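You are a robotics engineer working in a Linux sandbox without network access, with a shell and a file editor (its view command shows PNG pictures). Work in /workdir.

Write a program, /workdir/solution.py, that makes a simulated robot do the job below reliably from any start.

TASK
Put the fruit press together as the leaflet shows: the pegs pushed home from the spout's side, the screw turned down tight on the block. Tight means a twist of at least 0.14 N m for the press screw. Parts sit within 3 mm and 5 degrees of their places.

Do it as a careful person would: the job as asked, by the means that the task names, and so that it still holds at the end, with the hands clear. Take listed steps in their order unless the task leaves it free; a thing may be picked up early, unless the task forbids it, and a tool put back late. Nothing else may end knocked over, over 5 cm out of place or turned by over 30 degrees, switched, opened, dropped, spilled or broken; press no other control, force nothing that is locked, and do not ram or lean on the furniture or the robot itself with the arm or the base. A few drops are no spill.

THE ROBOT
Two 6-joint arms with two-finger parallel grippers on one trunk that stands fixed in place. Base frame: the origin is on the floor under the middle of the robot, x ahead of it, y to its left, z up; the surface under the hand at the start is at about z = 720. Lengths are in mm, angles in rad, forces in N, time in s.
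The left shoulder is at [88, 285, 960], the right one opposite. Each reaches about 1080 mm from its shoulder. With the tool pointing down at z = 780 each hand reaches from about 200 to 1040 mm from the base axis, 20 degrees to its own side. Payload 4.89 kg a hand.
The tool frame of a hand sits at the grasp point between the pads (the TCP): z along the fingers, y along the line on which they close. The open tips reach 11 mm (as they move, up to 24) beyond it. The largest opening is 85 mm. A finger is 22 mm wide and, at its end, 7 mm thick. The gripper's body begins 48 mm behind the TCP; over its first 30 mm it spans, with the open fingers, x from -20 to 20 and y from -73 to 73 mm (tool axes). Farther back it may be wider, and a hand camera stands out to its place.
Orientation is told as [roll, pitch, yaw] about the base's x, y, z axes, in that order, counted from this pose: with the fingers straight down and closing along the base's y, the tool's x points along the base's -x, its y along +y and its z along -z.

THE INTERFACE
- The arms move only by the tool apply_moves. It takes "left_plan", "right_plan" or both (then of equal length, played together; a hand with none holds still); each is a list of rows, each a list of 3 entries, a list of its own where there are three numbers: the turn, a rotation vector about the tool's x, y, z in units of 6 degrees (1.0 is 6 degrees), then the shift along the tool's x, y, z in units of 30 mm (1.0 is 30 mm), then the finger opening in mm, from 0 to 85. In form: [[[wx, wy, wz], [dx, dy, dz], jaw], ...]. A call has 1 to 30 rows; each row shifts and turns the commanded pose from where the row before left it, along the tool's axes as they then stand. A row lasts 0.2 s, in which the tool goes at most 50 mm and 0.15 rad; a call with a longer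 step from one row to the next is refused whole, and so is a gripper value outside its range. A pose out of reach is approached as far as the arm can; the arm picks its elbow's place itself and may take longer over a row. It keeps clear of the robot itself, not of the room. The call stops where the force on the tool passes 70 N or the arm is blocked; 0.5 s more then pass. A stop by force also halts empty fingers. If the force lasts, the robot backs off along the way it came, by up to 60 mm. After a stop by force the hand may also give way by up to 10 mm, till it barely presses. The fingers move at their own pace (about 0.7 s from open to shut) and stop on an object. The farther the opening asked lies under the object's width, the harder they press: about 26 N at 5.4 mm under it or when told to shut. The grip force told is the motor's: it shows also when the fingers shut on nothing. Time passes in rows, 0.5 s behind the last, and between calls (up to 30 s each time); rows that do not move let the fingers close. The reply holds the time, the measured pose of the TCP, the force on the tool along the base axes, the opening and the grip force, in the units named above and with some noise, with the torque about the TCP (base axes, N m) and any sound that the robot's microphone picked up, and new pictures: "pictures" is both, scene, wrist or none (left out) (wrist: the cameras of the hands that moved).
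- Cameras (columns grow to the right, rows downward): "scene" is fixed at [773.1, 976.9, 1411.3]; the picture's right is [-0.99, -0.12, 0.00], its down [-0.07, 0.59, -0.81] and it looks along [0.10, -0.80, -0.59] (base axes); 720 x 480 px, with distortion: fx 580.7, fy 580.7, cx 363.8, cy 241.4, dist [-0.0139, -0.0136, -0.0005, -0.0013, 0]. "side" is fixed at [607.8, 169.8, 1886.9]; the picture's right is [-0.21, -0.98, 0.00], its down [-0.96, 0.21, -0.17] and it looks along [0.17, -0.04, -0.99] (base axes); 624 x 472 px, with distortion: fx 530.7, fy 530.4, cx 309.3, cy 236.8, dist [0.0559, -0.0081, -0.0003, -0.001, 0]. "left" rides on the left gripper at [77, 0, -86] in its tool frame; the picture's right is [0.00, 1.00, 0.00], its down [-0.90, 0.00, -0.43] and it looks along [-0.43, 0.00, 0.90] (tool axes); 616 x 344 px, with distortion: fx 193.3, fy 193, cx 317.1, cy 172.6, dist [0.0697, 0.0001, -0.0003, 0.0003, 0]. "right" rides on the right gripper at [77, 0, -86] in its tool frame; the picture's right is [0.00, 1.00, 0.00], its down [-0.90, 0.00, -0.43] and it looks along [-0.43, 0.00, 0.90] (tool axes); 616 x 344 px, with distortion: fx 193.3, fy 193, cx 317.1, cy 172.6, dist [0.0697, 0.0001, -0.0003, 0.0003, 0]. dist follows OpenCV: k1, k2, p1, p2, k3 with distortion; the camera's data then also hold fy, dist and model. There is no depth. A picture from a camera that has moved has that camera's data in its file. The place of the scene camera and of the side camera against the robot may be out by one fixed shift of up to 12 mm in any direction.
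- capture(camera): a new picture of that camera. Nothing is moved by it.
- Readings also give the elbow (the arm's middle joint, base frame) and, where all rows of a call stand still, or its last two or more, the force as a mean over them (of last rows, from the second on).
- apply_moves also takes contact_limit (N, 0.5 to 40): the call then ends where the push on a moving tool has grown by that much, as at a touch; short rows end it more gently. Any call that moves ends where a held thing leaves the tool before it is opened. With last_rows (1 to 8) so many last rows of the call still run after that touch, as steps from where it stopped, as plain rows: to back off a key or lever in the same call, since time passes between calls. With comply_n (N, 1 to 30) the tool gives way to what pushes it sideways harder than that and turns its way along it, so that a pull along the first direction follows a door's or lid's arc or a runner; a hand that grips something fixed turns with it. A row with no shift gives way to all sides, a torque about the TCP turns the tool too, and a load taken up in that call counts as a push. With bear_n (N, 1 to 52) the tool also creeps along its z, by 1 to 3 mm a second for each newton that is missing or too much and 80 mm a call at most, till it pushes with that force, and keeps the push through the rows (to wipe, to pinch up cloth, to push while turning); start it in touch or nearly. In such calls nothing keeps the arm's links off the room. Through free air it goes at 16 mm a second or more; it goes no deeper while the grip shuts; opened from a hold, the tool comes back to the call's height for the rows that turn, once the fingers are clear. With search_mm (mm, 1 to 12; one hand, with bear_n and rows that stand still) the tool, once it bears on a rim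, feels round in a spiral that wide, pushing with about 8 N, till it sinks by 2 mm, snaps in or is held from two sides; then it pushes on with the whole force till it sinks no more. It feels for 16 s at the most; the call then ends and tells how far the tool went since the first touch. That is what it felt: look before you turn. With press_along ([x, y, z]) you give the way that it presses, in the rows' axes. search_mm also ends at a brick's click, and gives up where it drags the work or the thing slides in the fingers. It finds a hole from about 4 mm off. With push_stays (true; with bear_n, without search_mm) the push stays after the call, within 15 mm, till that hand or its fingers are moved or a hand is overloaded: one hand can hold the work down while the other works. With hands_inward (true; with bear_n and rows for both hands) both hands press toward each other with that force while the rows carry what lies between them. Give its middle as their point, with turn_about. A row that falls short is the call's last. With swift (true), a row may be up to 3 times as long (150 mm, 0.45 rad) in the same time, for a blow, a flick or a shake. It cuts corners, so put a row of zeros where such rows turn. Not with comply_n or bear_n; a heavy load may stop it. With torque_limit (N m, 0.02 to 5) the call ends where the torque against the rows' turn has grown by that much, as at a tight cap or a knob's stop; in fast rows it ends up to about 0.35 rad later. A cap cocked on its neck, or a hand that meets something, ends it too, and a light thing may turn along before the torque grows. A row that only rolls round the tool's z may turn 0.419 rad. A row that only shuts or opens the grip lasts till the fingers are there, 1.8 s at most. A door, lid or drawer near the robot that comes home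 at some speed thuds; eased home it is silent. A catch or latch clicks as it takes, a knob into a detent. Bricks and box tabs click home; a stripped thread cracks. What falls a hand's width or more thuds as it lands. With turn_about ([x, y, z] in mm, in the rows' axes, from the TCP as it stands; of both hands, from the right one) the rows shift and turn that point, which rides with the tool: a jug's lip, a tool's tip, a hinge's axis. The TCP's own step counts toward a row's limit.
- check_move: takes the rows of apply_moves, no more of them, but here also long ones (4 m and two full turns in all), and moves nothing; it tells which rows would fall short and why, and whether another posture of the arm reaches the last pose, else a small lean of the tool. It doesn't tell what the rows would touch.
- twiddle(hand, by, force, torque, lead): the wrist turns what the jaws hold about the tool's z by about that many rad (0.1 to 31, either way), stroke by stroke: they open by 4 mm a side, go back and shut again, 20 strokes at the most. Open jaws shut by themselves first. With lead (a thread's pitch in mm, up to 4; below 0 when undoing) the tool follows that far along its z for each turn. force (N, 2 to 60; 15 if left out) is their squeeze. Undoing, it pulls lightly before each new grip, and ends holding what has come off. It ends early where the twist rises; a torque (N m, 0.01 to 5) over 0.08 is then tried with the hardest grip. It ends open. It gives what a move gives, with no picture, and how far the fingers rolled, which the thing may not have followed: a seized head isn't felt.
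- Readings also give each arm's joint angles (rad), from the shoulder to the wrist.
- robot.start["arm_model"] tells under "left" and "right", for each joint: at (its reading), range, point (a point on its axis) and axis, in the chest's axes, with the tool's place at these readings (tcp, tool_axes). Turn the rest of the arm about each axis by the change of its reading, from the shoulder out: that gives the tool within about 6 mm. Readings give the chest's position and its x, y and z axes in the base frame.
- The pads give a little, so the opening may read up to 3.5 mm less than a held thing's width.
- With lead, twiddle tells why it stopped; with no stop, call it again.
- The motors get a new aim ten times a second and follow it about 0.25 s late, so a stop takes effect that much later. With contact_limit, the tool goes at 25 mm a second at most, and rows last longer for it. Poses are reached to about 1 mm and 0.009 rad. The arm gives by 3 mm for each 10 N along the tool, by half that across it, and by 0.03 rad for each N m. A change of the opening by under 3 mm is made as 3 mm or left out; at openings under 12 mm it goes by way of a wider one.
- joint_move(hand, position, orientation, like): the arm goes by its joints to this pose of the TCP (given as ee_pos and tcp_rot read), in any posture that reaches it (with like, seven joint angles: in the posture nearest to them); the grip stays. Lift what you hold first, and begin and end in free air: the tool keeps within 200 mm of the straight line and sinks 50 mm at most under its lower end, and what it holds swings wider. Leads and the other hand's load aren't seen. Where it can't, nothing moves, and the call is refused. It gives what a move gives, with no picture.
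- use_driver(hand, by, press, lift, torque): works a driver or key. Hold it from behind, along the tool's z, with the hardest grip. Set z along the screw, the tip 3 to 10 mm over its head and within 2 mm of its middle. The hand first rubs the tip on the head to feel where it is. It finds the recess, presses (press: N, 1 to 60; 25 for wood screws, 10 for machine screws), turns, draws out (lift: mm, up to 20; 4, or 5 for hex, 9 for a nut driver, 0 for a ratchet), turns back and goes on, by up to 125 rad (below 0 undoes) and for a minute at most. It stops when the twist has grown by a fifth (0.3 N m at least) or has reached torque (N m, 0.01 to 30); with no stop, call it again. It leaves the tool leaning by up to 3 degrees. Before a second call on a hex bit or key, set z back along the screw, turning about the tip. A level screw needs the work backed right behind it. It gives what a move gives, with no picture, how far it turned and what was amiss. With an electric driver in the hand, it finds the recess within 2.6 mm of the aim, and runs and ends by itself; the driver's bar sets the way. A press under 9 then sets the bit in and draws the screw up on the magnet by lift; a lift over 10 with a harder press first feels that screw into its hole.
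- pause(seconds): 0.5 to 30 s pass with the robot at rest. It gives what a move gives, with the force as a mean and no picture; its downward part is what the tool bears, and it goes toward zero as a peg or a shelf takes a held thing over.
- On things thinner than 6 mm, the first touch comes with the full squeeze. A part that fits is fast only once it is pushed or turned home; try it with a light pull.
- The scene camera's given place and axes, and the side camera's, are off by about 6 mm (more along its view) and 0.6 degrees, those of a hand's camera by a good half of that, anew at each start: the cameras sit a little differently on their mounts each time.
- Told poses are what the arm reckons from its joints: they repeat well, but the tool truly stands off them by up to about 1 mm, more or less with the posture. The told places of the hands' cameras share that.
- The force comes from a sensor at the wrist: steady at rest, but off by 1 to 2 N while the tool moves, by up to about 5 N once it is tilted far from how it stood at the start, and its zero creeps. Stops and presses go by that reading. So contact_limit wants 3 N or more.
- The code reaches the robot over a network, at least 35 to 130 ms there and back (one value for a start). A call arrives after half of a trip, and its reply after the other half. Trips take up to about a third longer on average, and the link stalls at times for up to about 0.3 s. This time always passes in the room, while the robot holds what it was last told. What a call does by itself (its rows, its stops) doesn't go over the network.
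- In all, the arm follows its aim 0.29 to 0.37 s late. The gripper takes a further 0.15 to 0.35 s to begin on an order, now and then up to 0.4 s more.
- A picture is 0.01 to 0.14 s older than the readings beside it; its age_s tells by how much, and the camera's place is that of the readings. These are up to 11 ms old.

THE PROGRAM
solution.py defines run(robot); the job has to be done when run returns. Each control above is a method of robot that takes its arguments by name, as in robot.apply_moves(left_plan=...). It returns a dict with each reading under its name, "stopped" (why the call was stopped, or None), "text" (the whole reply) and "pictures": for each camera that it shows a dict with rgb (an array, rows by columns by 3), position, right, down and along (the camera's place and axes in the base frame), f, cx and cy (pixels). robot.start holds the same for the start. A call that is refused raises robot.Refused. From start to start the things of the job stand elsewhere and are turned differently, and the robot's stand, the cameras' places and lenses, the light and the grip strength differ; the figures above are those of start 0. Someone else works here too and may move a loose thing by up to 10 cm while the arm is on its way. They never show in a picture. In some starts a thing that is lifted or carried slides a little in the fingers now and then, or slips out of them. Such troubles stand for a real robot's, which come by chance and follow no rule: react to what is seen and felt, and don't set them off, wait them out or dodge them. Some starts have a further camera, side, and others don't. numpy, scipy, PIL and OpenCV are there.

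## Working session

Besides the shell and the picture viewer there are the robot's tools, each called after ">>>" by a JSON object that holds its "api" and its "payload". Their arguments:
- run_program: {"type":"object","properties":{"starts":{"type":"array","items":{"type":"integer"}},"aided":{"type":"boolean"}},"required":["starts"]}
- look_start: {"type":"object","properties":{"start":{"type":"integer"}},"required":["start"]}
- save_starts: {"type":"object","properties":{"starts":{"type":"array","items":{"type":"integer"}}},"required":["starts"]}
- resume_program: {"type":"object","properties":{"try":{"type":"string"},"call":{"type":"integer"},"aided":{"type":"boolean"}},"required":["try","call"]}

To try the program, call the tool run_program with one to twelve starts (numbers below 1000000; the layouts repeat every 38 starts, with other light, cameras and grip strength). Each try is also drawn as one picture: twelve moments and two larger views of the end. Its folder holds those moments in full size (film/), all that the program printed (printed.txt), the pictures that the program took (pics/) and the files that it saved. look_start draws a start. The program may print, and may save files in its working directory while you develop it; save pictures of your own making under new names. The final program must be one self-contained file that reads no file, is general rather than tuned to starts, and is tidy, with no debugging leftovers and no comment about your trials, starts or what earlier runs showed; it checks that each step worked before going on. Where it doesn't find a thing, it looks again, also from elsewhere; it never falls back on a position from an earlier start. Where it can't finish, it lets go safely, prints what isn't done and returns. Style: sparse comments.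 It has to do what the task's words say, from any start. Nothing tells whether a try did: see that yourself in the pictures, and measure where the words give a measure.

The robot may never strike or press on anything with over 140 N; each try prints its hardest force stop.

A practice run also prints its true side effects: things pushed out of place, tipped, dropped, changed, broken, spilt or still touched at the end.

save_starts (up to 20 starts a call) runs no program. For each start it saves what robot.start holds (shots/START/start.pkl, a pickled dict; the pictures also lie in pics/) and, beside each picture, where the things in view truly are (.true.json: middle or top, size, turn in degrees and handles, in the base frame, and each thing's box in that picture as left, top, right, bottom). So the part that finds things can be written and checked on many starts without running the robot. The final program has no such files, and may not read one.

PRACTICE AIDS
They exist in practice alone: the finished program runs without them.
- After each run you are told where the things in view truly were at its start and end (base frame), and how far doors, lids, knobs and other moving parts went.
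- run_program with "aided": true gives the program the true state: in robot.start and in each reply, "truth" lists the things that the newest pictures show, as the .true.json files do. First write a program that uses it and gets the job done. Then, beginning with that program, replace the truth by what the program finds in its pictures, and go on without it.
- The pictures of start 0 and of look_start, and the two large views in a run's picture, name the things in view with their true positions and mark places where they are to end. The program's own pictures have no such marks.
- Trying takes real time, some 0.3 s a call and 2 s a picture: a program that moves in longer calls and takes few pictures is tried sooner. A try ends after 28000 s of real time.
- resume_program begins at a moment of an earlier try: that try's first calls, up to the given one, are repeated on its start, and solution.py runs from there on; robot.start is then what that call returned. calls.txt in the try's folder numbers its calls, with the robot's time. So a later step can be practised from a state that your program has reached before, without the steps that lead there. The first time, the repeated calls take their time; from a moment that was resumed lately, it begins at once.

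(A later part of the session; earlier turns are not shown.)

```bash
cd /workdir && cat src/a_geom.py src/b_shapes.py src/c_arm.py
```

```text
"""Assembles the fruit press: posts, lower pegs, basket, block, beam, upper pegs, screw."""
import collections
import functools
import itertools

import cv2
import numpy as np
from scipy import ndimage
from scipy.spatial.distance import cdist
from scipy.spatial.transform import Rotation

X, Y, Z = np.eye(3)
DOWN = np.diag([-1.0, 1.0, -1.0])
HANDS = ("left", "right")
rad = np.radians
norm = np.linalg.norm


def unit(v):
    v = np.asarray(v, float)
    return v / np.maximum(norm(v, axis=-1, keepdims=True), 1e-12)


def turn(vector):
    return cv2.Rodrigues(np.asarray(vector, float))[0]


def rotvec(R):
    return Rotation.from_matrix(R).as_rotvec()


def frame(p=(0, 0, 0), R=None):
    T = np.eye(4)
    T[:3, 3] = p
    if R is not None:
        T[:3, :3] = R
    return T


def spin(axis, angle):
    return frame(R=turn(axis * angle))


def flat(x, y, z, yaw):
    return frame((x, y, z), turn(Z * yaw))


def inv(T):
    return frame(-T[:3, :3].T @ T[:3, 3], T[:3, :3].T)


def apply(T, points):
    return np.asarray(points, float) @ T[:3, :3].T + T[:3, 3]


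def shifted(T, d):
    return frame(d) @ T


def heading(v):
    return np.arctan2(v[1], v[0])


def wrap(angle):
    return (angle + np.pi) % (2 * np.pi) - np.pi


def angle_between(a, b):
    return np.arccos(np.clip(unit(a) @ unit(b), -1, 1))


def gap(A, B):
    """Distance and angle between two poses."""
    return norm(A[:3, 3] - B[:3, 3]), norm(rotvec(A[:3, :3].T @ B[:3, :3]))


def blend(A, B, s):
    w = rotvec(A[:3, :3].T @ B[:3, :3])
    return frame(A[:3, 3] * (1 - s) + B[:3, 3] * s, A[:3, :3] @ turn(w * s))


# ---------------------------------------------------------------- solids

TABLE, WOOD, RED, METAL, BROWN, HOLE, OTHER = range(7)


def line_points(a, b, step):
    a, b = np.asarray(a, float), np.asarray(b, float)
    n = max(1, int(round(norm(b - a) / step)))
    s = (np.arange(n)[:, None] + 0.5) / n
    return a + s * (b - a), np.tile(unit(b - a), (n, 1))


def slab(o, d, lo, hi):
    d = np.where(np.abs(d) < 1e-9, 1e-9, d)
    a, b = (lo - o) / d, (hi - o) / d
    return np.minimum(a, b), np.maximum(a, b)


class Box:
    def __init__(self, x, y, z, stuff=WOOD, traced=True):
        self.lo, self.hi = np.sort(np.array([x, y, z], float), axis=1).T
        self.stuff, self.traced = stuff, traced

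    def hit(self, o, d):
        near, far = slab(o, d, self.lo, self.hi)
        t = near.max(1)
        return np.where((t < far.min(1)) & (t > 0), t, np.inf), near.argmax(1)

    def distance(self, P):
        q = np.maximum(self.lo - P, P - self.hi)
        return norm(np.maximum(q, 0), axis=-1) + np.minimum(q.max(-1), 0)

    def edges(self, eye, step):
        for k in range(3):
            i, j = (k + 1) % 3, (k + 2) % 3
            if self.hi[k] - self.lo[k] < 2 and self.stuff == HOLE:
                continue
            for u, v in itertools.product((self.lo[i], self.hi[i]), (self.lo[j], self.hi[j])):
                a, b = self.lo.copy(), self.hi.copy()
                a[i] = b[i] = u
                a[j] = b[j] = v
                yield line_points(a, b, step)


class Rod:
    """A cylinder or tube along one axis of its part."""

    def __init__(self, axis, span, r, stuff=WOOD, at=(0, 0, 0), bore=0.0, traced=True):
        self.k, self.across = axis, [(axis + 1) % 3, (axis + 2) % 3]
        self.span, self.r, self.bore = sorted(span), r, bore
        self.at, self.stuff, self.traced = np.array(at, float), stuff, traced

    def hit(self, o, d):
        o2, d2 = (o - self.at)[self.across], d[:, self.across]
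        a, b = np.maximum((d2 * d2).sum(1), 1e-12), d2 @ o2

        def within(r):
            disc = b * b - a * (o2 @ o2 - r * r)
            root = np.sqrt(np.maximum(disc, 0))
            return np.where(disc > 0, (-b - root) / a, np.inf), (root - b) / a

        near, far = slab(o[self.k], d[:, self.k], *self.span)
        enter, leave = within(self.r)
        t, face = np.maximum(near, enter), (enter > near).astype(int)
        if self.bore:
            enter, out = within(self.bore)
            hollow = (t > enter) & (t < out)
            t, face = np.where(hollow, out, t), np.where(hollow, 2, face)
        return np.where((t < np.minimum(far, leave)) & (t > 0), t, np.inf), face

    def distance(self, P):
        r = norm((P - self.at)[..., self.across], axis=-1)
        a = np.maximum(r - self.r, self.bore - r) if self.bore else r - self.r
        b = np.maximum(self.span[0] - P[..., self.k], P[..., self.k] - self.span[1])
        return np.hypot(np.maximum(a, 0), np.maximum(b, 0)) + np.minimum(np.maximum(a, b), 0)

    def edges(self, eye, step):
        axis, (u, v) = np.eye(3)[self.k], np.eye(3)[self.across]
        for r in filter(None, (self.r, self.bore)):
            n = max(12, int(2 * np.pi * round(r) / step))
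            a = np.arange(n)[:, None] * 2 * np.pi / n
            for s in self.span:
                yield self.at + axis * s + r * (np.cos(a) * u + np.sin(a) * v), np.cos(a) * v - np.sin(a) * u
        if eye is not None and self.stuff != HOLE:
            e = (eye - self.at)[self.across]
            if norm(e) > self.r:
                for side in (-1, 1):
                    a = heading(e) + side * np.arccos(self.r / norm(e))
                    p = self.at + self.r * (np.cos(a) * u + np.sin(a) * v)
                    yield line_points(p + axis * self.span[0], p + axis * self.span[1], step)


class Prism(Rod):
    """A rod with flat sides, which may taper; radii go to the middles of the sides at its two ends."""

    def __init__(self, axis, span, radii, sides, stuff):
        super().__init__(axis, span, max(radii) / np.cos(np.pi / sides), stuff)
        along, (u, v) = np.eye(3)[axis], np.eye(3)[self.across]
        a = (np.arange(sides)[:, None] + 0.5) * 2 * np.pi / sides
        ring = (np.cos(a) * u + np.sin(a) * v) / np.cos(np.pi / sides)
        self.ends = low, high = [along * s + ring * r for s, r in zip(span, radii)]
        self.normals = np.vstack([np.cross(np.roll(low, -1, 0) - low, high - low), -along, along])
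        self.offsets = (self.normals * np.vstack([low, low[0], high[0]])).sum(1)

    def hit(self, o, d):
        rate = d @ self.normals.T
        t = (self.offsets - self.normals @ o) / np.where(np.abs(rate) < 1e-9, 1e-9, rate)
        near = np.where(rate < 0, t, -np.inf)
        first = near.max(1)
        return np.where((first < np.where(rate < 0, np.inf, t).min(1)) & (first > 0), first, np.inf), near.argmax(1)

    def edges(self, eye, step):
        low, high = self.ends
        for starts, stops in ((low, high), (low, np.roll(low, 1, 0)), (high, np.roll(high, 1, 0))):
            for a, b in zip(starts, stops):
                yield line_points(a, b, step)


# ---------------------------------------------------------------- the parts

POST_X, SIDE_Y, SILL_TOP, POST_FOOT = 92.0, 24.0, 55.0, 18.0
LOW_HOLE, HIGH_HOLE, SHOULDER = 17.0, 206.2, 172.0
PAN_FLOOR, PAN_TOP = 67.0, 89.0
PULP_TOP, BASKET_TOP, BLOCK_TOP, NUT_TOP = 54.0, 80.0, 45.7, 38.0
PEG_HEAD, PEG_SHAFT = 32.0, 50.7
SCREW_TIP, KNOB, PITCH = 19.5, 110.0, 8.0


def around(half, middle=0.0):
    return middle - half, middle + half


class Shape:
    """Solids in the part's frame; rests are the ways in which it can lie on the table."""

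    def __init__(self, solids, rests, yaws, level=8.0):
        self.solids, self.rests, self.yaws, self.level = solids, rests, yaws, level
        self.body = [s for s in solids if s.stuff != HOLE]
        self.points = np.vstack([p for s in self.body for p, _ in s.edges(None, 11.0)])
        self.middle = (self.points.min(0) + self.points.max(0)) / 2
        self.radius = norm(self.points - self.middle, axis=1).max() + 3

    def distance(self, P):
        return np.min([s.distance(P) for s in self.body], axis=0)


def both_ends(make):
    return make(-POST_X) + make(POST_X)


def mortise(x, top):
    return Box(around(8.5, x), around(11.5), (top - 1, top + 0.05), HOLE)


UPRIGHT = [np.eye(4)]
LYING = spin(Y, np.pi / 2) @ frame((0, 0, -115))
SHAPES = {
    "base": Shape(
        [Box(around(125), around(SIDE_Y), (15, SILL_TOP)),
         Box(around(14.8, -52), around(80), (0, 15)), Box(around(14.8, 52), around(80), (0, 15)),
         Rod(2, (SILL_TOP, 65), 52), Rod(2, (65, PAN_FLOOR), 50.8, METAL, traced=False),
         Rod(2, (65, PAN_TOP), 53.7, METAL, bore=50.8), Rod(1, (52, 83), 5.6, METAL, at=(0, 0, 71))]
        + both_ends(lambda x: [mortise(x, SILL_TOP),
                               Rod(1, around(SIDE_Y + 0.05), 4.5, HOLE, at=(x, 0, POST_FOOT + LOW_HOLE))]),
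        UPRIGHT, 2 * np.pi),
    "beam": Shape(
        [Box(around(125), around(SIDE_Y), (0, 30)), Rod(2, (30, NUT_TOP), 18, RED),
         Rod(2, (NUT_TOP - 1, NUT_TOP + 0.05), 7.6, HOLE)] + both_ends(lambda x: [mortise(x, 30)]),
        UPRIGHT, np.pi),
    "post": Shape(
        [Box(around(13), around(17.5), (37, SHOULDER)),
         Box(around(8), around(11), (4, 37)), Box(around(8), around(11), (SHOULDER, 226)),
         Box(around(6.5), around(9.6), (0.2, 4)), Box(around(6.5), around(9.6), (226, 229.8)),
         Rod(1, around(11.05), 4.5, HOLE, at=(0, 0, LOW_HOLE)), Rod(1, around(11.05), 4.5, HOLE, at=(0, 0, HIGH_HOLE))],
        [frame((0, 0, 17.5)) @ LYING @ spin(Z, np.pi / 2), frame((0, 0, 13)) @ LYING], 2 * np.pi, 14.0),
    "basket": Shape(
        [Rod(2, (0, BASKET_TOP), 42.2, bore=36.1), Rod(2, (0, PULP_TOP), 36.1),
         Rod(2, (10, 18.4), 43.1, RED, bore=41.7), Rod(2, (61, 69.5), 43.1, RED, bore=41.7)],
        UPRIGHT, 0),
    "stand": Shape([Box(around(35), around(35), (0, 40)), Rod(2, (39, 40.05), 8.3, HOLE)], UPRIGHT, np.pi / 2),
    "block": Shape(
        [Rod(2, (0, 11.6), 34.5), Rod(2, (11.6, 45), 17), Rod(2, (44.5, BLOCK_TOP), 15.1, METAL)], UPRIGHT, 0),
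    "screw": Shape(
        [Prism(2, (0, 2), (3.5, 5), 8, METAL), Rod(2, (2, SCREW_TIP), 5.2, METAL), Rod(2, (SCREW_TIP, 94), 5.3, METAL),
         Rod(2, (94, 102.2), 11, RED), Prism(2, (102.2, 117.5), (24.3, 24.3), 6, RED)],
        [frame((0, 0, 16.6)) @ spin(Y, rad(80)) @ frame((0, 0, -59))], 2 * np.pi, 17.0),
    "peg": Shape(
        [Prism(0, (-PEG_HEAD, -29.2), (6.3, 8.5), 8, BROWN), Prism(0, (-29.2, -0.8), (8.5, 8.5), 8, BROWN),
         Rod(0, (-0.8, 44), 3.8, BROWN), Prism(0, (44, PEG_SHAFT), (3.7, 1.8), 8, BROWN)],
        [frame((-9.5, 0, 8.4))], 2 * np.pi),
}
KIT = ["base", "beam", "post", "post", "basket", "stand", "block", "screw", "peg", "peg", "peg", "peg"]


class Part:
    def __init__(self, kind):
        self.kind, self.shape = kind, SHAPES[kind]
        self.pose = None
        self.holder = self.grip = self.fast_grip = self.came_from = None
        self.step = None

    def middle(self, pose=None):
        return apply(self.pose if pose is None else pose, self.shape.middle)

    def pivot(self):
        """The frame in which small changes of the pose are told."""
        if self.holder:
            return self.holder.pose @ frame((0, 0, 10))
        return frame(self.middle(), self.pose[:3, :3] if self.step else None)

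    def distance(self, P):
        """Distance of points from the part; only a lower bound for those far from it."""
        d = norm(P - self.middle(), axis=-1) - self.shape.radius
        near = d < 90
        if near.any():
            d[near] = self.shape.distance(apply(inv(self.pose), P[near]))
        return d


# ---------------------------------------------------------------- the gripper

def tip_reach(opening):
    """How far the finger tips stand out beyond the TCP."""
    return np.sqrt(57.5 ** 2 - (opening / 2 - 5.5) ** 2) - 33


def hand_hulls(opening):
    """Convex pieces of the gripper as its camera sees them."""
    t, h = tip_reach(opening), opening / 2
    finger = ([(11, h, t), (11, h + 7.5, t), (11, h, t - 38), (11, h + 9, t - 38)],
              [(14, h + 7, t - 24), (14, h + 16, t - 30), (14, h + 32, t - 57), (14, h + 1, t - 57), (14, h + 1, t - 38)],
              [(20, h, t - 48), (20, h + 14, t - 48), (20, 6, -84), (20, 20, -90)],
              [(14, h + 32, t - 55), (14, h + 20, t - 55), (14, 66, -75), (14, 30, -90)])
    hulls = [[(k * x, s * y, z) for x, y, z in piece for k in (-1, 1)] for piece in finger for s in (-1, 1)]
    return hulls + [list(itertools.product((-22, 22), (-37, 37), (-54, -90)))]


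@functools.lru_cache(None)
def hand_balls(opening):
    """The gripper, its camera and the last link as rows of x, y, z, radius; pads have radius 0."""
    t, h = tip_reach(opening), opening / 2
    finger = [(x, h + y, t - z, 0) for x in (-11, 0, 11) for y in (0, 7.5) for z in (0, 8, 17, 27)]
    knuckle = np.array([54 + opening / 10, -69 - opening * 0.3])
    for s in (0, 0.5, 1):
        y, z = np.array([h + 22, t - 57]) * (1 - s) + knuckle * s
        finger += [(x, y, z, 11) for x in (-5, 5)]
        y, z = np.array([h + 8, t - 53]) * (1 - s) + np.array([13, -84]) * s
        finger += [(x, y, z, 8) for x in (-12, 12)]
    finger += [(x, h + 10, t - 38, 8) for x in (-6, 6)] + [(0, 40, -88, 18), (0, 14, -92, 26)]
    balls = [(x, s * y, z, r) for x, y, z, r in finger for s in (-1, 1)]
    balls += [(0, 0, z, 39) for z in (-112, -135, -160, -185)] + [(0, 0, z, 43) for z in (-212, -240, -268)]
    return np.array(balls + [(80, 0, -97, 25), (66, 0, -118, 18), (48, 0, -132, 16)], float)


# ---------------------------------------------------------------- the arms

class Trouble(Exception):
    """A step did not go as planned."""


class Arm:
    def __init__(self, robot, name):
        self.robot, self.name = robot, name
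        self.side = 1 if name == "left" else -1
        start = robot.start
        model = start["arm_model"][name]
        point, across = np.array(model["point"], float), np.array(model["axis"][1], float)
        self.origin = point[0] + start["chest position"]
        self.offset = (point[5] - point[0]) @ across
        in_plane = point - np.outer(point @ across, across)
        self.upper, self.fore = norm(in_plane[3] - in_plane[1]), norm(in_plane[4] - in_plane[3])
        self.wrist = (point[6] - point[5]) @ unit(np.cross(np.array(model["tool_axes"][2]), across))
        self.length = (np.array(model["tcp"]) - point[5]) @ np.array(model["tool_axes"][2])
        self.mount = None
        self.correction = np.zeros(6)
        self.held = None
        self.read(start)
        self.aim, self.jaw = self.pose, min(self.width, 85.0)

    def read(self, reply):
        angles = reply[self.name + "_tcp_rot"]
        self.pose = frame(reply[self.name + "_ee_pos"], Rotation.from_euler("xyz", angles).as_matrix() @ DOWN)
        self.force = np.array(reply[self.name + "_force"], float)
        self.torque = np.array(reply[self.name + "_ft_torque"], float)
        self.width = reply[self.name + "_width"]
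        if self.held:
            self.held.pose = self.pose @ self.held.grip

    def solve(self, T):
        """Angles (swing, shoulder, elbow, wrist lean, wrist bend, roll) and the reach to spare."""
        x, z = T[:3, 0], T[:3, 2]
        W = T[:3, 3] - self.length * z - self.origin
        swing = heading(W) - np.arcsin(self.offset / max(np.hypot(W[0], W[1]), 200))
        ahead, across = np.array([np.cos(swing), np.sin(swing), 0]), np.array([-np.sin(swing), np.cos(swing), 0])
        m = unit(np.cross(z, across))
        V = W - self.wrist * m
        d, u, f = np.hypot(V @ ahead, V[2]), self.upper, self.fore
        elbow = np.arccos(np.clip((d * d - u * u - f * f) / (2 * u * f), -1, 1))
        shoulder = np.arctan2(V @ ahead, V[2]) - np.arctan2(f * np.sin(elbow), u + f * np.cos(elbow))
        bend = np.arccos(np.clip(-self.side * z @ across, -1, 1))
        roll = np.arctan2(np.cross(m, x) @ z, -m @ x)
        return np.array([swing, shoulder, elbow, np.arctan2(m @ ahead, m[2]), bend, roll]), u + f - d

    def chain(self, q):
        """Tool pose, elbow, end of the forearm and the two wrist centres for these angles."""
        ahead, across = np.array([np.cos(q[0]), np.sin(q[0]), 0]), np.array([-np.sin(q[0]), np.cos(q[0]), 0])
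        elbow = self.origin + self.upper * (np.sin(q[1]) * ahead + np.cos(q[1]) * Z)
        end = elbow + self.fore * (np.sin(q[1] + q[2]) * ahead + np.cos(q[1] + q[2]) * Z)
        m = np.sin(q[3]) * ahead + np.cos(q[3]) * Z
        first = end + self.offset * across
        second = first + self.wrist * m
        z = np.sin(q[4]) * np.cross(across, m) - self.side * np.cos(q[4]) * across
        x = turn(-z * q[5]) @ -m
        return frame(second + self.length * z, np.array([x, np.cross(z, x), z]).T), elbow, end, first, second

    def slack(self, T):
        """Room to the nearest limit of reach or joints, in mm or degrees."""
        q, reach = self.solve(T)
        lean, bend, roll = np.degrees(q[3:])
        return min(reach, 150 - np.degrees(q[2]), 171 - abs(roll), bend - 14, 146 - bend, lean + 35, 150 - lean)

    def balls(self, T, opening):
        _, elbow, end, first, second = self.chain(self.solve(T)[0])
        hand = hand_balls(int(round(opening)))
        links = [(*(a + (b - a) * s), r) for a, b, r, steps in (
            (first, second, 44, (-0.3, 0.1, 0.55)), (end, first, 46, (-0.1, 0.25, 0.6)),
            (end, elbow, 46, np.arange(0.12, 0.8, 0.11)), (end, elbow, 66, (0.9, 1))) for s in steps]
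        return np.vstack([np.c_[apply(T, hand[:, :3]), hand[:, 3]], links])

    def rows(self, poses, jaw):
        rows, last = [], self.aim
        for T in poses:
            step = inv(last) @ T
            rows.append([(rotvec(step[:3, :3]) / rad(6)).tolist(), (step[:3, 3] / 30).tolist(), float(jaw)])
            last = T
        return rows


def straight(A, B, step=40.0, twist=0.13):
    """Evenly spaced poses from A (left out) to B."""
    d, a = gap(A, B)
    n = int(np.ceil(max(d / step, a / twist, 1e-6)))
    return [blend(A, B, (i + 1) / n) for i in range(n)]


def thinned(start, poses, step, twist):
    """As few of the poses as keep every row within the step and the twist."""
    kept, last, waiting = [], start, None
    for T in poses:
        d, a = gap(last, T)
        if waiting is not None and (d > step or a > twist):
            kept += straight(last, waiting, step, twist)
            last = waiting
        waiting = T
    return kept + straight(last, waiting, step, twist)
```

```bash
cd /workdir && cat src/d_vision.py
```

```text
# ---------------------------------------------------------------- seeing

COLOURS = np.array([(62, 108, 110), (165, 115, 65), (150, 42, 36), (160, 160, 170), (85, 55, 44), (35, 22, 12), (0, 0, 0)])
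WARM = np.isin(np.arange(7), (WOOD, RED, BROWN))
CELL = 3.0
GRID = np.stack(np.meshgrid(np.arange(300, 1350, CELL), np.arange(-800, 900, CELL), indexing="ij"), -1)

# Expected deviations of a pose: three shifts in mm, three turns in hundredths of a radian.
ON_TABLE = np.array([30, 30, 0, 0, 0, 30.0])
STANDING = np.array([3, 3, 0.15, 0, 0, 3.0])
HELD_FAST = np.array([0.4, 0.15, 0.4, 0.3, 0.6, 0.3])
SLID = np.array([6, 0.15, 6, 0.5, 12, 0.5])
MOUNT = np.array([4, 4, 4, 0.5, 0.5, 0.5])


def bump(x):
    return frame(x[:3], turn(x[3:] / 100))


def lookup(table, P):
    index = np.round((P[..., :2] - GRID[0, 0]) / CELL).astype(int)
    return table[np.clip(index[..., 0], 0, GRID.shape[0] - 1), np.clip(index[..., 1], 0, GRID.shape[1] - 1)]


def pixels(image, uv):
    uv = uv.astype(np.float32)
    return cv2.remap(image, uv[..., 0], uv[..., 1], cv2.INTER_LINEAR, borderMode=cv2.BORDER_REPLICATE)


@functools.lru_cache(None)
def template(kind, rest):
    """A part's footprint by the millimetre, with a ring of opposite weight round it."""
    shape = SHAPES[kind]
    span = np.arange(-int(shape.radius) - 20, int(shape.radius) + 21.0)
    inside = np.zeros((len(span),) * 2, bool)
    for height in (shape.level, 24, 40):
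        P = np.stack(np.meshgrid(span, span, [height], indexing="ij"), -1)[:, :, 0]
        inside |= shape.distance(apply(inv(shape.rests[rest]), P)) < 0.8
    outside = ndimage.distance_transform_edt(~inside)
    ring = (outside > 3) & (outside < 15)
    return cv2.blur((inside / inside.sum() - ring / ring.sum()).astype(np.float32), (3, 3))


def camera_pose(picture):
    u, _, vt = np.linalg.svd(np.array([picture["right"], picture["down"], picture["along"]], float).T)
    return frame(picture["position"], u @ vt)


class View:
    """A picture from a hand's camera, with both grippers masked out."""

    def __init__(self, picture, arm, other):
        self.arm, self.told = arm, camera_pose(picture)
        self.tool = self.told @ inv(arm.mount)
        self.f = np.array([picture["f"], picture.get("fy", picture["f"])], float)
        self.c = np.array([picture["cx"], picture["cy"]], float)
        self.dist = np.array(picture.get("dist", np.zeros(5)), float)
        self.image = cv2.GaussianBlur(np.asarray(picture["rgb"], np.float32), (0, 0), 0.6)
        self.update()
        hidden = np.zeros(self.image.shape[:2], np.uint8)
        for hull in hand_hulls(arm.width):
            cv2.fillConvexPoly(hidden, cv2.convexHull(np.round(self.project(apply(self.tool, hull))).astype(np.int32)), 1)
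        for *centre, r in other.balls(other.pose, other.width):
            C = apply(inv(self.pose), centre)
            if C[2] > 0.4 * norm(C) and C[2] > r + 10:
                size = (r + 4) * self.f[0] * norm(C) / C[2] ** 2
                cv2.circle(hidden, np.round(self.project(np.array(centre))).astype(int).tolist(), int(size), 1, -1)
        hidden[[0, -1]] = hidden[:, [0, -1]] = 1
        self.room = cv2.distanceTransform(1 - hidden, cv2.DIST_L2, 3)

    def update(self):
        self.pose = self.told @ bump(self.arm.correction)
        self.eye, self.back = self.pose[:3, 3], inv(self.pose)

    def project(self, P):
        C = apply(self.back, P)
        depth = np.maximum(C[..., 2], 1e-2)
        x, y = C[..., 0] / depth, C[..., 1] / depth
        r2 = np.minimum(x * x + y * y, 6)
        k1, k2, p1, p2, k3 = self.dist
        g = 1 + r2 * (k1 + r2 * (k2 + r2 * k3))
        uv = np.stack([x * g + 2 * p1 * x * y + p2 * (r2 + 2 * x * x), y * g + p1 * (r2 + 2 * y * y) + 2 * p2 * x * y], -1)
        return np.where(C[..., 2:] > 10, np.clip(uv * self.f + self.c, -5e3, 5e3), -5e3)

    def shows(self, uv, margin):
        rows, columns = self.room.shape
        index = np.round(uv).astype(int)
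        return self.room[np.clip(index[..., 1], 0, rows - 1), np.clip(index[..., 0], 0, columns - 1)] > margin

    def rays(self, uv):
        K = np.array([[self.f[0], 0, self.c[0]], [0, self.f[1], self.c[1]], [0, 0, 1]])
        xy = cv2.undistortPoints(uv.reshape(-1, 1, 2), K, self.dist).reshape(-1, 2)
        return unit(np.c_[xy, np.ones(len(xy))]) @ self.pose[:3, :3].T

    def bare(self):
        """How much each pixel looks like the blue-green table top."""
        r, g, b = np.moveaxis(self.image + 4, 2, 0)
        return np.clip(0.5 - (np.log(r / np.minimum(g, b * 1.15)) + 0.2) / 0.2, 0, 1)


def nearest(views, spot, count=4):
    return sorted(views, key=lambda v: norm(v.eye - spot) + 1e3 * (not v.shows(v.project(spot), 12)))[:count]


class World:
    """What is known of the table and of the parts on it."""

    def __init__(self):
        self.parts = [Part(kind) for kind in KIT]
        self.z = 720.0
        self.table = self.ground = np.ones(GRID.shape[:2], bool)
        self.fixture_gap = np.full(GRID.shape[:2], 1e3)

    def known(self):
        return [p for p in self.parts if p.pose is not None]

    def cast(self, eye, rays):
        """Depth, material and face that each ray meets first."""
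        depth, face = np.full(len(rays), np.inf), np.full(len(rays), -1)
        ground = eye + rays * ((self.z - eye[2]) / np.minimum(rays[:, 2], -1e-3))[:, None]
        stuff = np.where(lookup(self.ground, ground), TABLE, OTHER)
        for n, part in enumerate(self.known()):
            to = part.middle() - eye
            near = np.flatnonzero(to @ to - (rays @ to) ** 2 < part.shape.radius ** 2)
            if not len(near):
                continue
            o, d = apply(inv(part.pose), eye), rays[near] @ part.pose[:3, :3]
            for m, solid in enumerate(part.shape.solids):
                t, side = solid.hit(o, d)
                first = t < depth[near]
                k = near[first]
                depth[k], stuff[k], face[k] = t[first], solid.stuff, (n * 20 + m) * 10 + side[first]
        return depth, stuff, face

    def outline(self, view, part):
        """The part's edges that the view should show, with the change of colour expected across each."""
        distance = norm(part.middle() - view.eye)
        if distance > 520:
            return None
        eye, step = apply(inv(part.pose), view.eye), np.clip(distance / 65, 1.6, 6)
        edges = [(p, d, np.full(len(p), i)) for i, s in enumerate(part.shape.solids) if s.traced
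                 for p, d in s.edges(eye, step)]
        P, D, solid = (np.concatenate(column) for column in zip(*edges))
        uv = view.project(apply(part.pose, P))
        along = view.project(apply(part.pose, P + 0.5 * D)) - uv
        keep = view.shows(uv, 3.5) & (norm(along, axis=1) * norm(P - eye, axis=1) > 0.12 * view.f[0])
        if keep.sum() < 6:
            return None
        P, solid, uv, normal = P[keep], solid[keep], uv[keep], unit(along[keep])[:, ::-1] * (1, -1)
        to = apply(part.pose, P) - view.eye
        beside = view.rays(np.vstack([uv + normal * s for s in (-2, -0.15, 0.15, 2)]))
        depth, stuff, face = (a.reshape(5, -1) for a in self.cast(view.eye, np.vstack([unit(to), beside])))
        a, b = stuff[2], stuff[3]
        keep = (depth[0] > norm(to, axis=1) - 1) & (face[2] != face[3]) & (stuff[1] == a) & (stuff[4] == b)
        change = unit(COLOURS[b] - COLOURS[a])
        change[(a == TABLE) & WARM[b]] = unit((1, -0.55, -0.45))
        change[(b == TABLE) & WARM[a]] = -unit((1, -0.55, -0.45))
        vague = (a == b) | (a == OTHER) | (b == OTHER)
        return [column[keep] for column in (P, normal, change, vague, solid)] if keep.sum() >= 6 else None

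    @staticmethod
    def measure(view, part, outline, reach):
        """Offsets in pixels from the outline to the nearest fitting edges, and their contrasts."""
        P, normal, change, vague, _ = outline
        uv = view.project(apply(part.pose, P))
        s = np.arange(-reach - 1, reach + 1.01, 0.5)
        line = uv[:, None] + normal[:, None] * s[None, :, None]
        along = (normal[:, ::-1] * (1, -1))[:, None]
        profile = sum(pixels(view.image, line + along * q) for q in (-1.2, 0, 1.2)) / 3
        slope, s = profile[:, 2:] - profile[:, :-2], s[1:-1]
        e = np.where(vague[:, None], norm(slope, axis=2), np.einsum("nsc,nc->ns", slope, change))
        e = e * view.shows(line[:, 1:-1], 2) * 100 / np.maximum(profile.mean((1, 2)), 45)[:, None]
        peak = (e[:, 1:-1] >= e[:, :-2]) & (e[:, 1:-1] > e[:, 2:])
        j = np.argmax(e[:, 1:-1] * peak * np.exp(-0.5 * (s[1:-1] / reach) ** 2), 1)
        i = np.arange(len(j))
        before, top, after = e[i, j], e[i, j + 1], e[i, j + 2]
        offset = s[j + 1] + 0.25 * np.clip((before - after) / np.minimum(before - 2 * top + after, -1e-6), -1, 1)
        return offset, top * peak[i, j]

    def quality(self, views, part, tolerance=1.2):
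        """The share of the part's clear edges that the views confirm, and the weight of that evidence."""
        seen, found = np.zeros((2, len(part.shape.solids)))
        for view in views:
            outline = self.outline(view, part)
            if outline is not None:
                offset, contrast = self.measure(view, part, outline, 3)
                clear, solid = ~outline[3], outline[4]
                np.add.at(seen, solid, clear)
                np.add.at(found, solid, clear & (np.abs(offset) < tolerance) & (contrast > 4))
        weight = np.sqrt(seen)
        return (weight * found / np.maximum(seen, 1)).sum() / max(weight.sum(), 1e-6), weight.sum()

    def fit(self, views, freedom, reaches=(9, 7, 5, 3, 2, 1.5), calibrate=False):
        """Moves parts until their edges lie on those of the views.

        freedom maps a part, or a tuple of parts that move as one, to the deviations to expect.
        """
        groups = [g if isinstance(g, tuple) else (g,) for g in freedom]
        members = [(n, part) for n, group in enumerate(groups) for part in group]
        arms = list({v.arm: 0 for v in views}) if calibrate else []
        spread = np.concatenate([*freedom.values(), *[MOUNT] * len(arms), [5 * calibrate]])
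        total, outlines = np.zeros(len(spread)), {}
        pivots = [p.pivot() for p, *_ in groups]
        for number, reach in enumerate(reaches):
            H, g = np.zeros((len(spread), len(spread))), np.zeros(len(spread))
            for view, (n, part) in itertools.product(views, members):
                if number % 2 == 0:
                    outlines[view, part] = self.outline(view, part)
                outline = outlines[view, part]
                if outline is None:
                    continue
                offset, contrast = self.measure(view, part, outline, reach)
                W = apply(part.pose, outline[0])
                uv = view.project(W)
                G = np.stack([((view.project(W + 0.1 * e) - uv) * outline[1]).sum(1) * 10 for e in np.eye(3)], 1)
                J = np.zeros((len(W), len(spread)))
                movers = [(n, pivots[n], 1)] + ([(len(groups) + arms.index(view.arm), view.pose, -1)] if arms else [])
                for k, F, sign in movers:
                    J[:, 6 * k:6 * k + 6] = sign * np.c_[G @ F[:3, :3], np.cross(W - F[:3, 3], G) @ F[:3, :3] / 100]
                J[:, -1] = G[:, 2]
                w = np.clip(contrast / 12, 0, 1) * (contrast > 3.5) * np.where(outline[3], 0.35, 1)
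                w = w * (np.abs(G).max(1) < 20) / (1 + (offset / max(0.3 * reach, 0.5)) ** 2)
                H += J.T @ (J * w[:, None])
                g += J.T @ (w * offset)
            step = spread * np.linalg.solve(H * np.outer(spread, spread) + np.eye(len(spread)),
                                            spread * g - total / np.maximum(spread, 1e-9))
            total += step
            self.z += step[-1]
            for n, part in members:
                part.pose = shifted(pivots[n] @ bump(step[6 * n:6 * n + 6]) @ inv(pivots[n]) @ part.pose, Z * step[-1])
            for n, arm in enumerate(arms, len(groups)):
                arm.correction = arm.correction + step[6 * n:6 * n + 6]
            for view in views:
                view.update()

    def occupancy(self, views, height):
        """For each cell, how far the views agree that something is there at this height; 1 where unseen."""
        P = np.dstack([GRID, np.full(GRID.shape[:2], self.z + height)])
        bare, weight = np.zeros((2, *GRID.shape[:2]))
        for view in views:
            uv = view.project(P)
            w = view.shows(uv, 4) * (200 / norm(P - view.eye, axis=2)) ** 3
            bare += w * pixels(view.bare(), uv)
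            weight += w
        return np.where(weight > 0.01, 1 - np.clip(bare / np.maximum(weight, 1e-9) * 1.8, 0, 1), 1).astype(np.float32)

    def footprint(self, part, margin):
        covered = np.zeros(GRID.shape[:2], bool)
        near = norm(GRID - part.middle()[:2], axis=2) < part.shape.radius + margin
        for height in (part.shape.level, 24, 40):
            covered[near] |= part.distance(np.c_[GRID[near], np.full(near.sum(), self.z + height)]) < margin
        return covered

    def map_table(self, views):
        labels, count = ndimage.label(ndimage.binary_opening(self.occupancy(views, 0) < 0.3, iterations=2))
        if not count:
            raise Trouble("no table is in view")
        top = np.argwhere(labels == 1 + np.argmax(np.bincount(labels.ravel())[1:]))
        table = np.zeros(GRID.shape[:2], np.uint8)
        cv2.fillConvexPoly(table, cv2.convexHull(top[:, ::-1].astype(np.int32)), 1)
        self.table = self.ground = table > 0

    def map_fixtures(self, views):
        """Whatever stands on the table and is no part, such as the leaflet, is kept clear of."""
        rest = (self.occupancy(views, 4) > 0.5) & self.table
        for part in self.known():
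            rest &= ~self.footprint(part, 30)
        rest = ndimage.binary_opening(rest, iterations=12)
        self.ground = self.table & ~ndimage.binary_dilation(rest, iterations=3)
        if rest.any():
            self.fixture_gap = ndimage.distance_transform_edt(~rest) * CELL

    def guesses(self, part, occupied, count=8):
        """The poses on the table at which the part's footprint matches best."""
        shape, found = part.shape, []
        skip = 2 if shape.radius > 100 else 1
        occupied = cv2.blur(occupied, (2 * skip - 1,) * 2)[::skip, ::skip]
        half = int((shape.radius + 18) / (CELL * skip))
        for number, rest in enumerate(shape.rests):
            best, best_yaw = np.full(occupied.shape, -1.0), np.zeros(occupied.shape)
            plan = template(part.kind, number)
            for yaw in np.arange(0, shape.yaws + 1e-6, 8 / shape.radius):
                M = turn(Z * yaw)[:2, :2] * CELL * skip
                M = np.c_[M, len(plan) // 2 - M @ (half, half)]
                kernel = cv2.warpAffine(plan, M, (2 * half + 1,) * 2, flags=cv2.WARP_INVERSE_MAP | cv2.INTER_LINEAR)
                score = cv2.filter2D(occupied, -1, kernel * (CELL * skip) ** 2, borderType=cv2.BORDER_CONSTANT)
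                best_yaw[score > best] = yaw
                best = np.maximum(best, score)
            for i, j in np.argwhere((best == ndimage.maximum_filter(best, 13)) & (best > 0.25)):
                found.append((best[i, j], flat(*GRID[i * skip, j * skip], self.z, best_yaw[i, j]), rest))
        found.sort(key=lambda entry: -entry[0])
        turns = (0, np.pi) if shape.yaws > np.pi else (0,)
        return [[place @ spin(Z, t) @ rest for t in turns] for _, place, rest in found[:count]]

    def rested(self, part):
        """The pose in which the part comes to lie when it is let go just over the table."""
        shape = part.shape
        axis = {"peg": X, "screw": Z}.get(part.kind)
        if axis is not None:
            rest = shape.rests[0]
            yaw = heading(part.pose[:3, :3] @ axis) - heading(rest[:3, :3] @ axis)
        else:
            rest = max((r @ spin(Z, t) for r in shape.rests for t in (0, np.pi)), key=lambda r: r[2, :3] @ part.pose[2, :3])
            yaw = heading((part.pose[:3, :3] @ rest[:3, :3].T)[:, 0])
        pose = flat(0, 0, self.z, yaw) @ rest
        return shifted(pose, (part.middle() - part.middle(pose)) * (1, 1, 0))

    def freedom(self, part):
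        return ON_TABLE + (0, 0, 1, 2, 2, 0) if part.kind == "screw" else ON_TABLE

    def detect(self, views, parts, tolerance=1.2):
        """Looks for these parts, of unknown place, on the table."""
        maps, inner = {}, ndimage.binary_erosion(self.table, iterations=4) & self.ground
        hidden = ndimage.maximum_filter(self.occupancy(views, 0) * inner, 7) * self.ground
        for part in parts:
            level = part.shape.level
            if level not in maps:
                maps[level] = np.minimum(self.occupancy(views, level), hidden)
            occupied = maps[level].copy()
            for other in self.known():
                occupied[self.footprint(other, 7)] = 0
            best = (0.55, None)
            for variants in self.guesses(part, occupied):
                near, fits = nearest(views, part.middle(variants[0])), []
                for part.pose in variants:
                    self.fit(near, {part: self.freedom(part)})
                    fits.append((*self.quality(near, part, tolerance), part.pose))
                score, weight, pose = max(fits, key=lambda entry: (entry[0] - 0.4) * entry[1])
                if score > best[0] and weight > 7:
                    best = (score, pose)
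                if best[0] > 0.72:
                    break
            part.pose = best[1]
            log("detect", part.kind, round(best[0], 2))
```

```bash
cd /workdir && cat src/e_motion.py src/f_look.py src/g_plan.py
```

```text
# ---------------------------------------------------------------- moving

def pointing(yaw, lean=0.0):
    """The tool's axes: straight down with the camera behind, leant ahead, then turned by yaw."""
    return turn(Z * yaw) @ turn(-Y * lean) @ DOWN


class Rig:
    """The two arms in the world that they see."""

    def __init__(self, robot):
        self.robot, self.world = robot, World()
        self.left, self.right = self.arms = [Arm(robot, name) for name in HANDS]
        for arm in self.arms:
            arm.mount = inv(arm.pose) @ camera_pose(robot.start["pictures"][arm.name])

    def other(self, arm):
        return self.right if arm is self.left else self.left

    def note(self, reply):
        for arm in self.arms:
            arm.read(reply)
        return reply

    def play(self, plans, **options):
        """Runs {arm: poses} together. Returns why the call stopped early, if it did."""
        for first in range(0, max(map(len, plans.values())), 30):
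            chunks = {arm: poses[first:first + 30] for arm, poses in plans.items()}
            rows = {arm.name + "_plan": arm.rows(chunk, arm.jaw) for arm, chunk in chunks.items()}
            reply = self.note(self.robot.apply_moves(pictures="none", **rows, **options))
            stopped = reply["stopped"] or ("out of reach" if "out of reach" in reply["text"] else None)
            for arm, chunk in chunks.items():
                arm.aim = arm.pose if stopped else chunk[-1]
            if stopped:
                log("   stop:", stopped[:110])
                return stopped
        return None

    def check_grip(self, arm):
        part = arm.held
        if part and arm.width < max(arm.holding - 11, 1.5):
            arm.held = part.holder = part.pose = None
            raise Trouble(f"the {part.kind} slipped out of the {arm.name} hand")

    def line(self, arm, goal, step=30.0, **options):
        stopped = self.play({arm: straight(arm.aim, goal, step)}, **options)
        self.check_grip(arm)
        return stopped

    def move(self, arm, goal, step=30.0):
        """A straight move through free air."""
        if self.line(arm, goal, step) and gap(arm.pose, goal)[0] > 3:
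            raise Trouble(f"the {arm.name} arm was stopped on its way")

    def settle(self, arm, goal):
        """Like move, and takes out what error is left."""
        self.move(arm, goal)
        for _ in range(3):
            d, a = gap(arm.pose, goal)
            if d < 0.35 and a < rad(0.3):
                break
            arm.aim = arm.pose
            self.move(arm, goal)
        arm.aim = arm.pose

    def rest(self, seconds=0.5):
        self.note(self.robot.pause(seconds=seconds))

    def set_jaw(self, arm, opening):
        arm.jaw = float(np.clip(opening, 0, 85))
        self.play({arm: [arm.aim]})

    def see(self, arm):
        view = View(self.robot.capture(camera=arm.name)["pictures"][arm.name], arm, self.other(arm))
        arm.pose = view.tool
        if arm.held:
            arm.held.pose = arm.pose @ arm.held.grip
        return view

    def clearance(self, arm, poses, opening, load=None, ignore=(), alone=False):
        """For each pose, the room between the arm with its load (part, grip) and everything else."""
        balls = np.array([arm.balls(T, opening) for T in poses])
        if load:
            points = np.array([apply(T @ load[1], load[0].shape.points) for T in poses])
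            balls = np.concatenate([balls, np.dstack([points, np.zeros(points.shape[:2])])], 1)
        P, r, world = balls[..., :3], balls[..., 3], self.world
        room = P[..., 2] - world.z - r + 8 * (r == 0)
        room = np.minimum(room, np.maximum(lookup(world.fixture_gap, P), P[..., 2] - world.z - 280) - r)
        for part in world.known():
            if part not in ignore and part.holder is not arm and not (load and load[0].kind == "base" and part.step):
                room = np.minimum(room, part.distance(P) - r)
        if not alone:
            other = self.other(arm)
            theirs = other.balls(other.pose, other.width)
            theirs = theirs[theirs[:, 3] > 10]
            apart = cdist(P.reshape(-1, 3), theirs[:, :3]) - theirs[:, 3]
            room = np.minimum(room, apart.min(1).reshape(r.shape) - r - 20)
        return room.min(1)

    def raised(self, arm, T, height):
        """The pose at this height, drawn toward the shoulder as far as the reach demands."""
        inward = unit((arm.origin - T[:3, 3]) * (1, 1, 0))
        for back in range(0, 300, 12):
            up = shifted(T, Z * max(height - T[2, 3], 0) + inward * back)
            if arm.solve(up)[1] > 6:
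                return up
        return T

    def leg(self, arm, A, B, way):
        """Dense poses from A to B, along a straight line, the long way round or by the joints."""
        if way == "joints":
            a, b = arm.solve(A)[0], arm.solve(B)[0]
            n = 2 + int(max(np.abs(b - a) * (45, 45, 35, 16, 16, 16)))
            return [arm.chain(a + (b - a) * s)[0] for s in np.linspace(0, 1, n)[1:]]
        w = rotvec(B[:3, :3] @ A[:3, :3].T)
        if way == "round" and norm(w) > 1:
            w = w - unit(w) * 2 * np.pi
        n = 2 + int(max(gap(A, B)[0] / 18, norm(w) / 0.06))
        return [frame(A[:3, 3] * (1 - s) + B[:3, 3] * s, turn(w * s) @ A[:3, :3]) for s in np.linspace(0, 1, n)[1:]]

    def detours(self, arm, start, goal):
        """Corners of ways to the goal, the plainest first: up and over, nearer the shoulder, wider round the press."""
        yield [start, goal]
        top, base = max(start[2, 3], goal[2, 3]), self.world.parts[0].pose
        for wide, back, lift in itertools.product((0, 60, 130), (0, 130, 260), (0, 40, 80, 130, 190, 260)):
            rings = [[start, goal]]
            if wide and base is not None:
                rings.append([shifted(T, unit((T - base)[:3, 3] * (1, 1, 0)) * wide + Z * 10) for T in rings[-1]])
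            rings.append([self.raised(arm, T, top + lift) for T in rings[-1]])
            if back:
                rings.append([shifted(T, unit((arm.origin - T[:3, 3]) * (1, 1, 0)) * back) for T in rings[-1]])
            yield [ring[0] for ring in rings] + [ring[1] for ring in rings[::-1]]

    def route(self, arm, goal, opening):
        start, load = arm.aim, (arm.held, arm.held.grip) if arm.held else None
        ends = self.clearance(arm, [start, goal], opening, load)
        level = arm.held is not None and arm.held.kind in ("base", "basket")
        best = (-np.inf, None)
        for corners in self.detours(arm, start, goal):
            for way in ("line", "round") if level else ("line", "joints"):
                middle = len(corners) // 2 - 1
                legs = [self.leg(arm, A, B, way if k == middle else "line")
                        for k, (A, B) in enumerate(zip(corners, corners[1:]))]
                poses = [T for leg in legs for T in leg]
                q = np.array([arm.solve(T)[0] for T in [start] + poses])
                if np.abs(np.diff(q, axis=0)).max() > 0.3:
                    continue
                if min(map(arm.slack, poses)) < min(2, arm.slack(start) - 1, arm.slack(goal) - 1):
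                    continue
                checked = poses[::2]
                away = np.array([[sum(gap(T, end) * np.array([1, 150])) for end in (start, goal)] for T in checked])
                wanted = np.minimum(22, (ends - 2 + 0.15 * away).min(1))
                room = self.clearance(arm, checked, opening, load)
                spare = (room - wanted).min()
                if spare >= 0:
                    return legs
                if room.min() > min(4, ends.min() - 3) and spare > best[0]:
                    best = (spare, legs)
                break
        if best[1] is None:
            raise Trouble(f"the {arm.name} arm has no free way")
        return best[1]

    def travel(self, arm, goal, jaw=None):
        """Goes to the goal round whatever is in the way."""
        arm.aim = arm.pose
        if jaw is not None:
            arm.jaw = jaw
        step, twist = (24, 0.09) if arm.held else (44, 0.14)
        poses, last = [], arm.aim
        for leg in self.route(arm, goal, max(arm.width, arm.jaw)):
            if gap(last, leg[-1])[0] > 0.5 or len(leg) > 1:
                poses += thinned(last, leg, step, twist) + [leg[-1]]
                last = leg[-1]
        stopped = self.play({arm: poses or [goal]})
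        self.check_grip(arm)
        if stopped and gap(arm.pose, goal)[0] > 3:
            raise Trouble(f"the {arm.name} arm was stopped on its way")

    def park(self, arm):
        home = frame((450, arm.side * 560, self.world.z + 290), pointing(0))
        if gap(arm.pose, home)[0] > 20:
            self.travel(arm, home)


# ---------------------------------------------------------------- finding the parts

# x, y (for the left arm), height over the table, yaw and lean in degrees.
STATIONS = np.array([(620, 520, 200, 0, -15), (830, 520, 180, -80, -5), (840, 330, 170, 0, 15), (640, 280, 170, 85, 5),
                     (630, 90, 190, 0, -15), (810, 130, 170, -75, 22), (820, 60, 170, 45, 15)])
DETOURS = np.array([(0, 0, 0, 0, 0), (40, 70, -15, 35, 5), (-50, -60, 20, -35, 10)])


class Watcher(Rig):
    def __init__(self, robot):
        super().__init__(robot)
        self.base = self.world.parts[0]
        self.tours = 0

    def press(self):
        return (self.base, *(p for p in self.world.known() if p.step))

    def loose(self):
        return [p for p in self.world.known() if p is not self.base and not p.step]

    def tour(self):
        views, stations = [], STATIONS + DETOURS[self.tours % len(DETOURS)]
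        self.tours += 1
        for arm in self.arms:
            self.park(self.other(arm))
            for x, y, height, yaw, lean in stations:
                for extra in (0, 60, 120, 180):
                    T = frame((x, y * arm.side, self.world.z + height), pointing(rad(yaw) * arm.side, rad(lean)))
                    T = self.raised(arm, T, T[2, 3] + extra)
                    if arm.slack(T) > 3 and self.clearance(arm, [T], 40)[0] > 25:
                        self.travel(arm, T, 40)
                        views.append(self.see(arm))
                        break
        return views

    def first_look(self, views):
        """Finds all parts; a rough first pass serves to learn how the cameras sit on their mounts."""
        world = self.world
        for tolerance, reaches in ((2.6, (7, 6, 5, 4, 3, 3, 2, 2)), (1.2, (3, 2, 2, 1.5))):
            for part in world.parts:
                part.pose = None
            world.map_table(views)
            world.detect(views, [p for p in world.parts if tolerance < 2 or p.kind != "screw"], tolerance)
            if world.known():
                world.fit(views, {p: world.freedom(p) for p in world.known()}, reaches, calibrate=True)
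        world.detect(views, [p for p in world.parts if p.pose is None])
        world.map_fixtures(views)

    def still_there(self, views, part):
        """Refines the place of a part that stands on the table, and tells whether the views confirm it."""
        group = self.press() if part is self.base else (part,)
        before = [p.pose for p in group]
        self.world.fit(views, {group: self.world.freedom(part)})
        score, weight = self.world.quality(views, part)
        log("  confirm", part.kind, *gap(before[0], part.pose), score, weight)
        if score < 0.45:
            for member, pose in zip(group, before):
                member.pose = pose
        return score >= 0.45

    def look_again(self, views):
        world = self.world
        if self.base.pose is not None and not self.still_there(nearest(views, self.base.middle(), 6), self.base):
            press, before = self.press(), [p.pose for p in self.press()]
            for part in press:
                part.pose = None
            world.detect(views, [self.base])
            change = np.eye(4) if self.base.pose is None else self.base.pose @ inv(before[0])
            for part, pose in zip(press, before):
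                part.pose = change @ pose
        for part in self.loose():
            if not self.still_there(nearest(views, part.middle()), part):
                part.pose = None
        world.detect(views, [p for p in world.parts if p.pose is None])

    def take_stock(self):
        views = []
        for _ in DETOURS:
            views += self.tour()
            if self.world.known():
                self.look_again(views)
            else:
                self.first_look(views)
            if all(p.pose is not None for p in self.world.parts if p.kind != "stand"):
                return


# ---------------------------------------------------------------- planning grips and places

Grip = collections.namedtuple("Grip", "tool width opening cost")
Plan = collections.namedtuple("Plan", "score arm grip goal")
# Poses in which a part may end, the shift from which it gets there, and an extra cost for each grip.
Seat = collections.namedtuple("Seat", "goals entry wish")
ROUND = np.arange(0, 2 * np.pi - 0.01, rad(15))
APPROACH, LIFT = 45, 45


def pinches(kind, up):
    """Where to pinch a part: point, closing axis, width, depth of the pads, leans and a cost."""
    leans = (0, -15, 15, -30, 30, -45, 45, -58, 58)
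    if kind == "post":
        closing, width = (X, 26) if abs(up[0]) < 0.7 else (Y, 35)
        for z in (114, 98, 130, 75, 155):
            yield (0, 0, z), closing, width, 14, leans, abs(z - 114) / 6
    elif kind == "beam":
        for x in (0, -15, 15, -35, 35, -65, 65):
            yield (x, 0, 16), Y, 48, 12, leans, abs(x) / 2
    elif kind == "peg":
        yield (-17, 0, 0), unit(np.cross(up, X)), 17, 7, leans + (-22, 22), 0
    elif kind == "screw":
        yield (0, 0, KNOB), unit(np.cross(up, Z)), 56, 12, leans, 0
        for z in (78, 62):
            yield (0, 0, z), unit(np.cross(up, Z)), 12, 7, leans, 20
        for lean in leans:
            yield (0, 0, KNOB), Z, 16, 11 * abs(np.sin(rad(lean))) - 13 * np.cos(rad(lean)), [lean], 20
    else:
        for a in ROUND:
            radial = np.array([np.cos(a), np.sin(a), 0])
            if kind == "block" and a < np.pi:
                yield (0, 0, 34), radial, 34, 12, leans, 0
            elif kind == "basket":
                yield radial * 38.5 + Z * 71, radial, 7, 12, leans, 0
            elif kind == "base" and angle_between(radial, Y) > rad(25):
                yield radial * 51.7 + Z * 80, radial, 4, 10, leans, 0


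def grips(part, pose, table):
    """Tool poses in the part's frame for taking it where it lies."""
    up = pose[2, :3]
    for point, closing, width, depth, leans, cost in pinches(part.kind, up):
        height = apply(pose, point)[2] - table
        for lean, across in itertools.product(rad(leans), (closing, -closing)):
            along = unit(np.cross(across, up))
            approach = np.sin(lean) * along - np.cos(lean) * np.cross(along, across)
            corner = 11 * abs(np.sin(lean))
            sink = min((depth - corner) / np.cos(lean), (height - 1.8 - corner) / np.cos(lean))
            axes = np.array([np.cross(across, approach), across, approach]).T
            tool = frame(point + approach * (sink - tip_reach(width)), axes)
            yield Grip(tool, width, width + 18, cost + 12 * lean ** 2)


def spot_on_table(pose):
    return Seat([pose], Z * 25, None)


def backed(T, distance):
    return T @ frame((0, 0, -distance))


class Planner(Watcher):
    def merit(self, arm, poses, opening, part):
        """How comfortable a set of tool poses is; None if one is out of reach or touches something."""
        slack = min(map(arm.slack, poses))
        if slack < 4:
            return None
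        room = self.clearance(arm, poses, opening, ignore=[part], alone=True).min()
        across = max(-arm.side * poses[0][1, 3] - 100, 0)
        return None if room < 2.5 else min(slack, 30) / 3 + min(room, 14) - across / 30

    def plan(self, part, seat, pose=None):
        """The best arm, grip and goal (its number) for taking the part to the seat, or None."""
        pose = part.pose if pose is None else pose
        picks = []
        for grip in grips(part, pose, self.world.z):
            cost, T = grip.cost + (seat.wish(grip) if seat.wish else 0), pose @ grip.tool
            balls = hand_balls(grip.opening)
            balls = balls[balls[:, 3] > 0]
            if cost == np.inf or (part.shape.distance(apply(grip.tool, balls[:, :3])) - balls[:, 3]).min() < 1.5:
                continue
            for arm in self.arms:
                for less in (0, 10):
                    merit = self.merit(arm, [T, backed(T, APPROACH), shifted(T, Z * LIFT)], grip.opening - less, part)
                    if merit is not None:
                        picks.append((merit - cost - less, arm, grip._replace(opening=grip.opening - less)))
                        break
        picks.sort(key=lambda pick: -pick[0])
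        best = None
        for number, (score, arm, grip) in enumerate(picks):
            if best and (score + 24 < best.score or number > 60):
                break
            start = arm.solve(pose @ grip.tool)[0]
            for index, goal in enumerate(seat.goals):
                T = goal @ grip.tool
                effort = np.abs(arm.solve(T)[0] - start)[3:].sum()
                if best and score + 24 - effort < best.score:
                    continue
                merit = self.merit(arm, [T, shifted(T, seat.entry), backed(T, 35)], grip.opening - 6, part)
                if merit is not None and (not best or score + merit - effort > best.score):
                    best = Plan(score + merit - effort, arm, grip, index)
        return best

    def free_spots(self, part, keep_out):
        """Poses on the table with room for the part and the fingers, the handiest first."""
        world = self.world
        taken = ~world.table | keep_out | (world.fixture_gap < 30)
        for other in world.known():
            if other is not part:
                taken |= world.footprint(other, 6)
        room = ndimage.distance_transform_edt(~taken) * CELL
        cells = GRID[::8, ::8].reshape(-1, 2)
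        cells = cells[(lookup(room, cells) > 25) & (norm(cells, axis=1) < 1010)]
        here, lying = part.middle(), world.rested(part)
        lying = shifted(lying, -here * (1, 1, 0))
        spots = []
        for yaw in ROUND[::2] if part.shape.yaws else (0,):
            outline = apply(spin(Z, yaw) @ lying, part.shape.points)[:, :2]
            gaps = lookup(room, cells[:, None] + outline).min(1)
            for cell, width in zip(cells[gaps > 16], gaps[gaps > 16]):
                cost = norm(cell - here[:2]) + 30 * abs(wrap(yaw)) + 7 * max(36 - width, 0) + 2 * max(norm(cell) - 850, 0)
                spots.append((cost, cell, yaw))
        offered = []
        for _, cell, yaw in sorted(spots, key=lambda spot: spot[0]):
            if len(offered) < 40 and all(norm(cell - c) > 70 or abs(wrap(yaw - y)) > 0.9 for c, y in offered):
                offered.append((cell, yaw))
                yield flat(*cell, 0, yaw) @ lying
```

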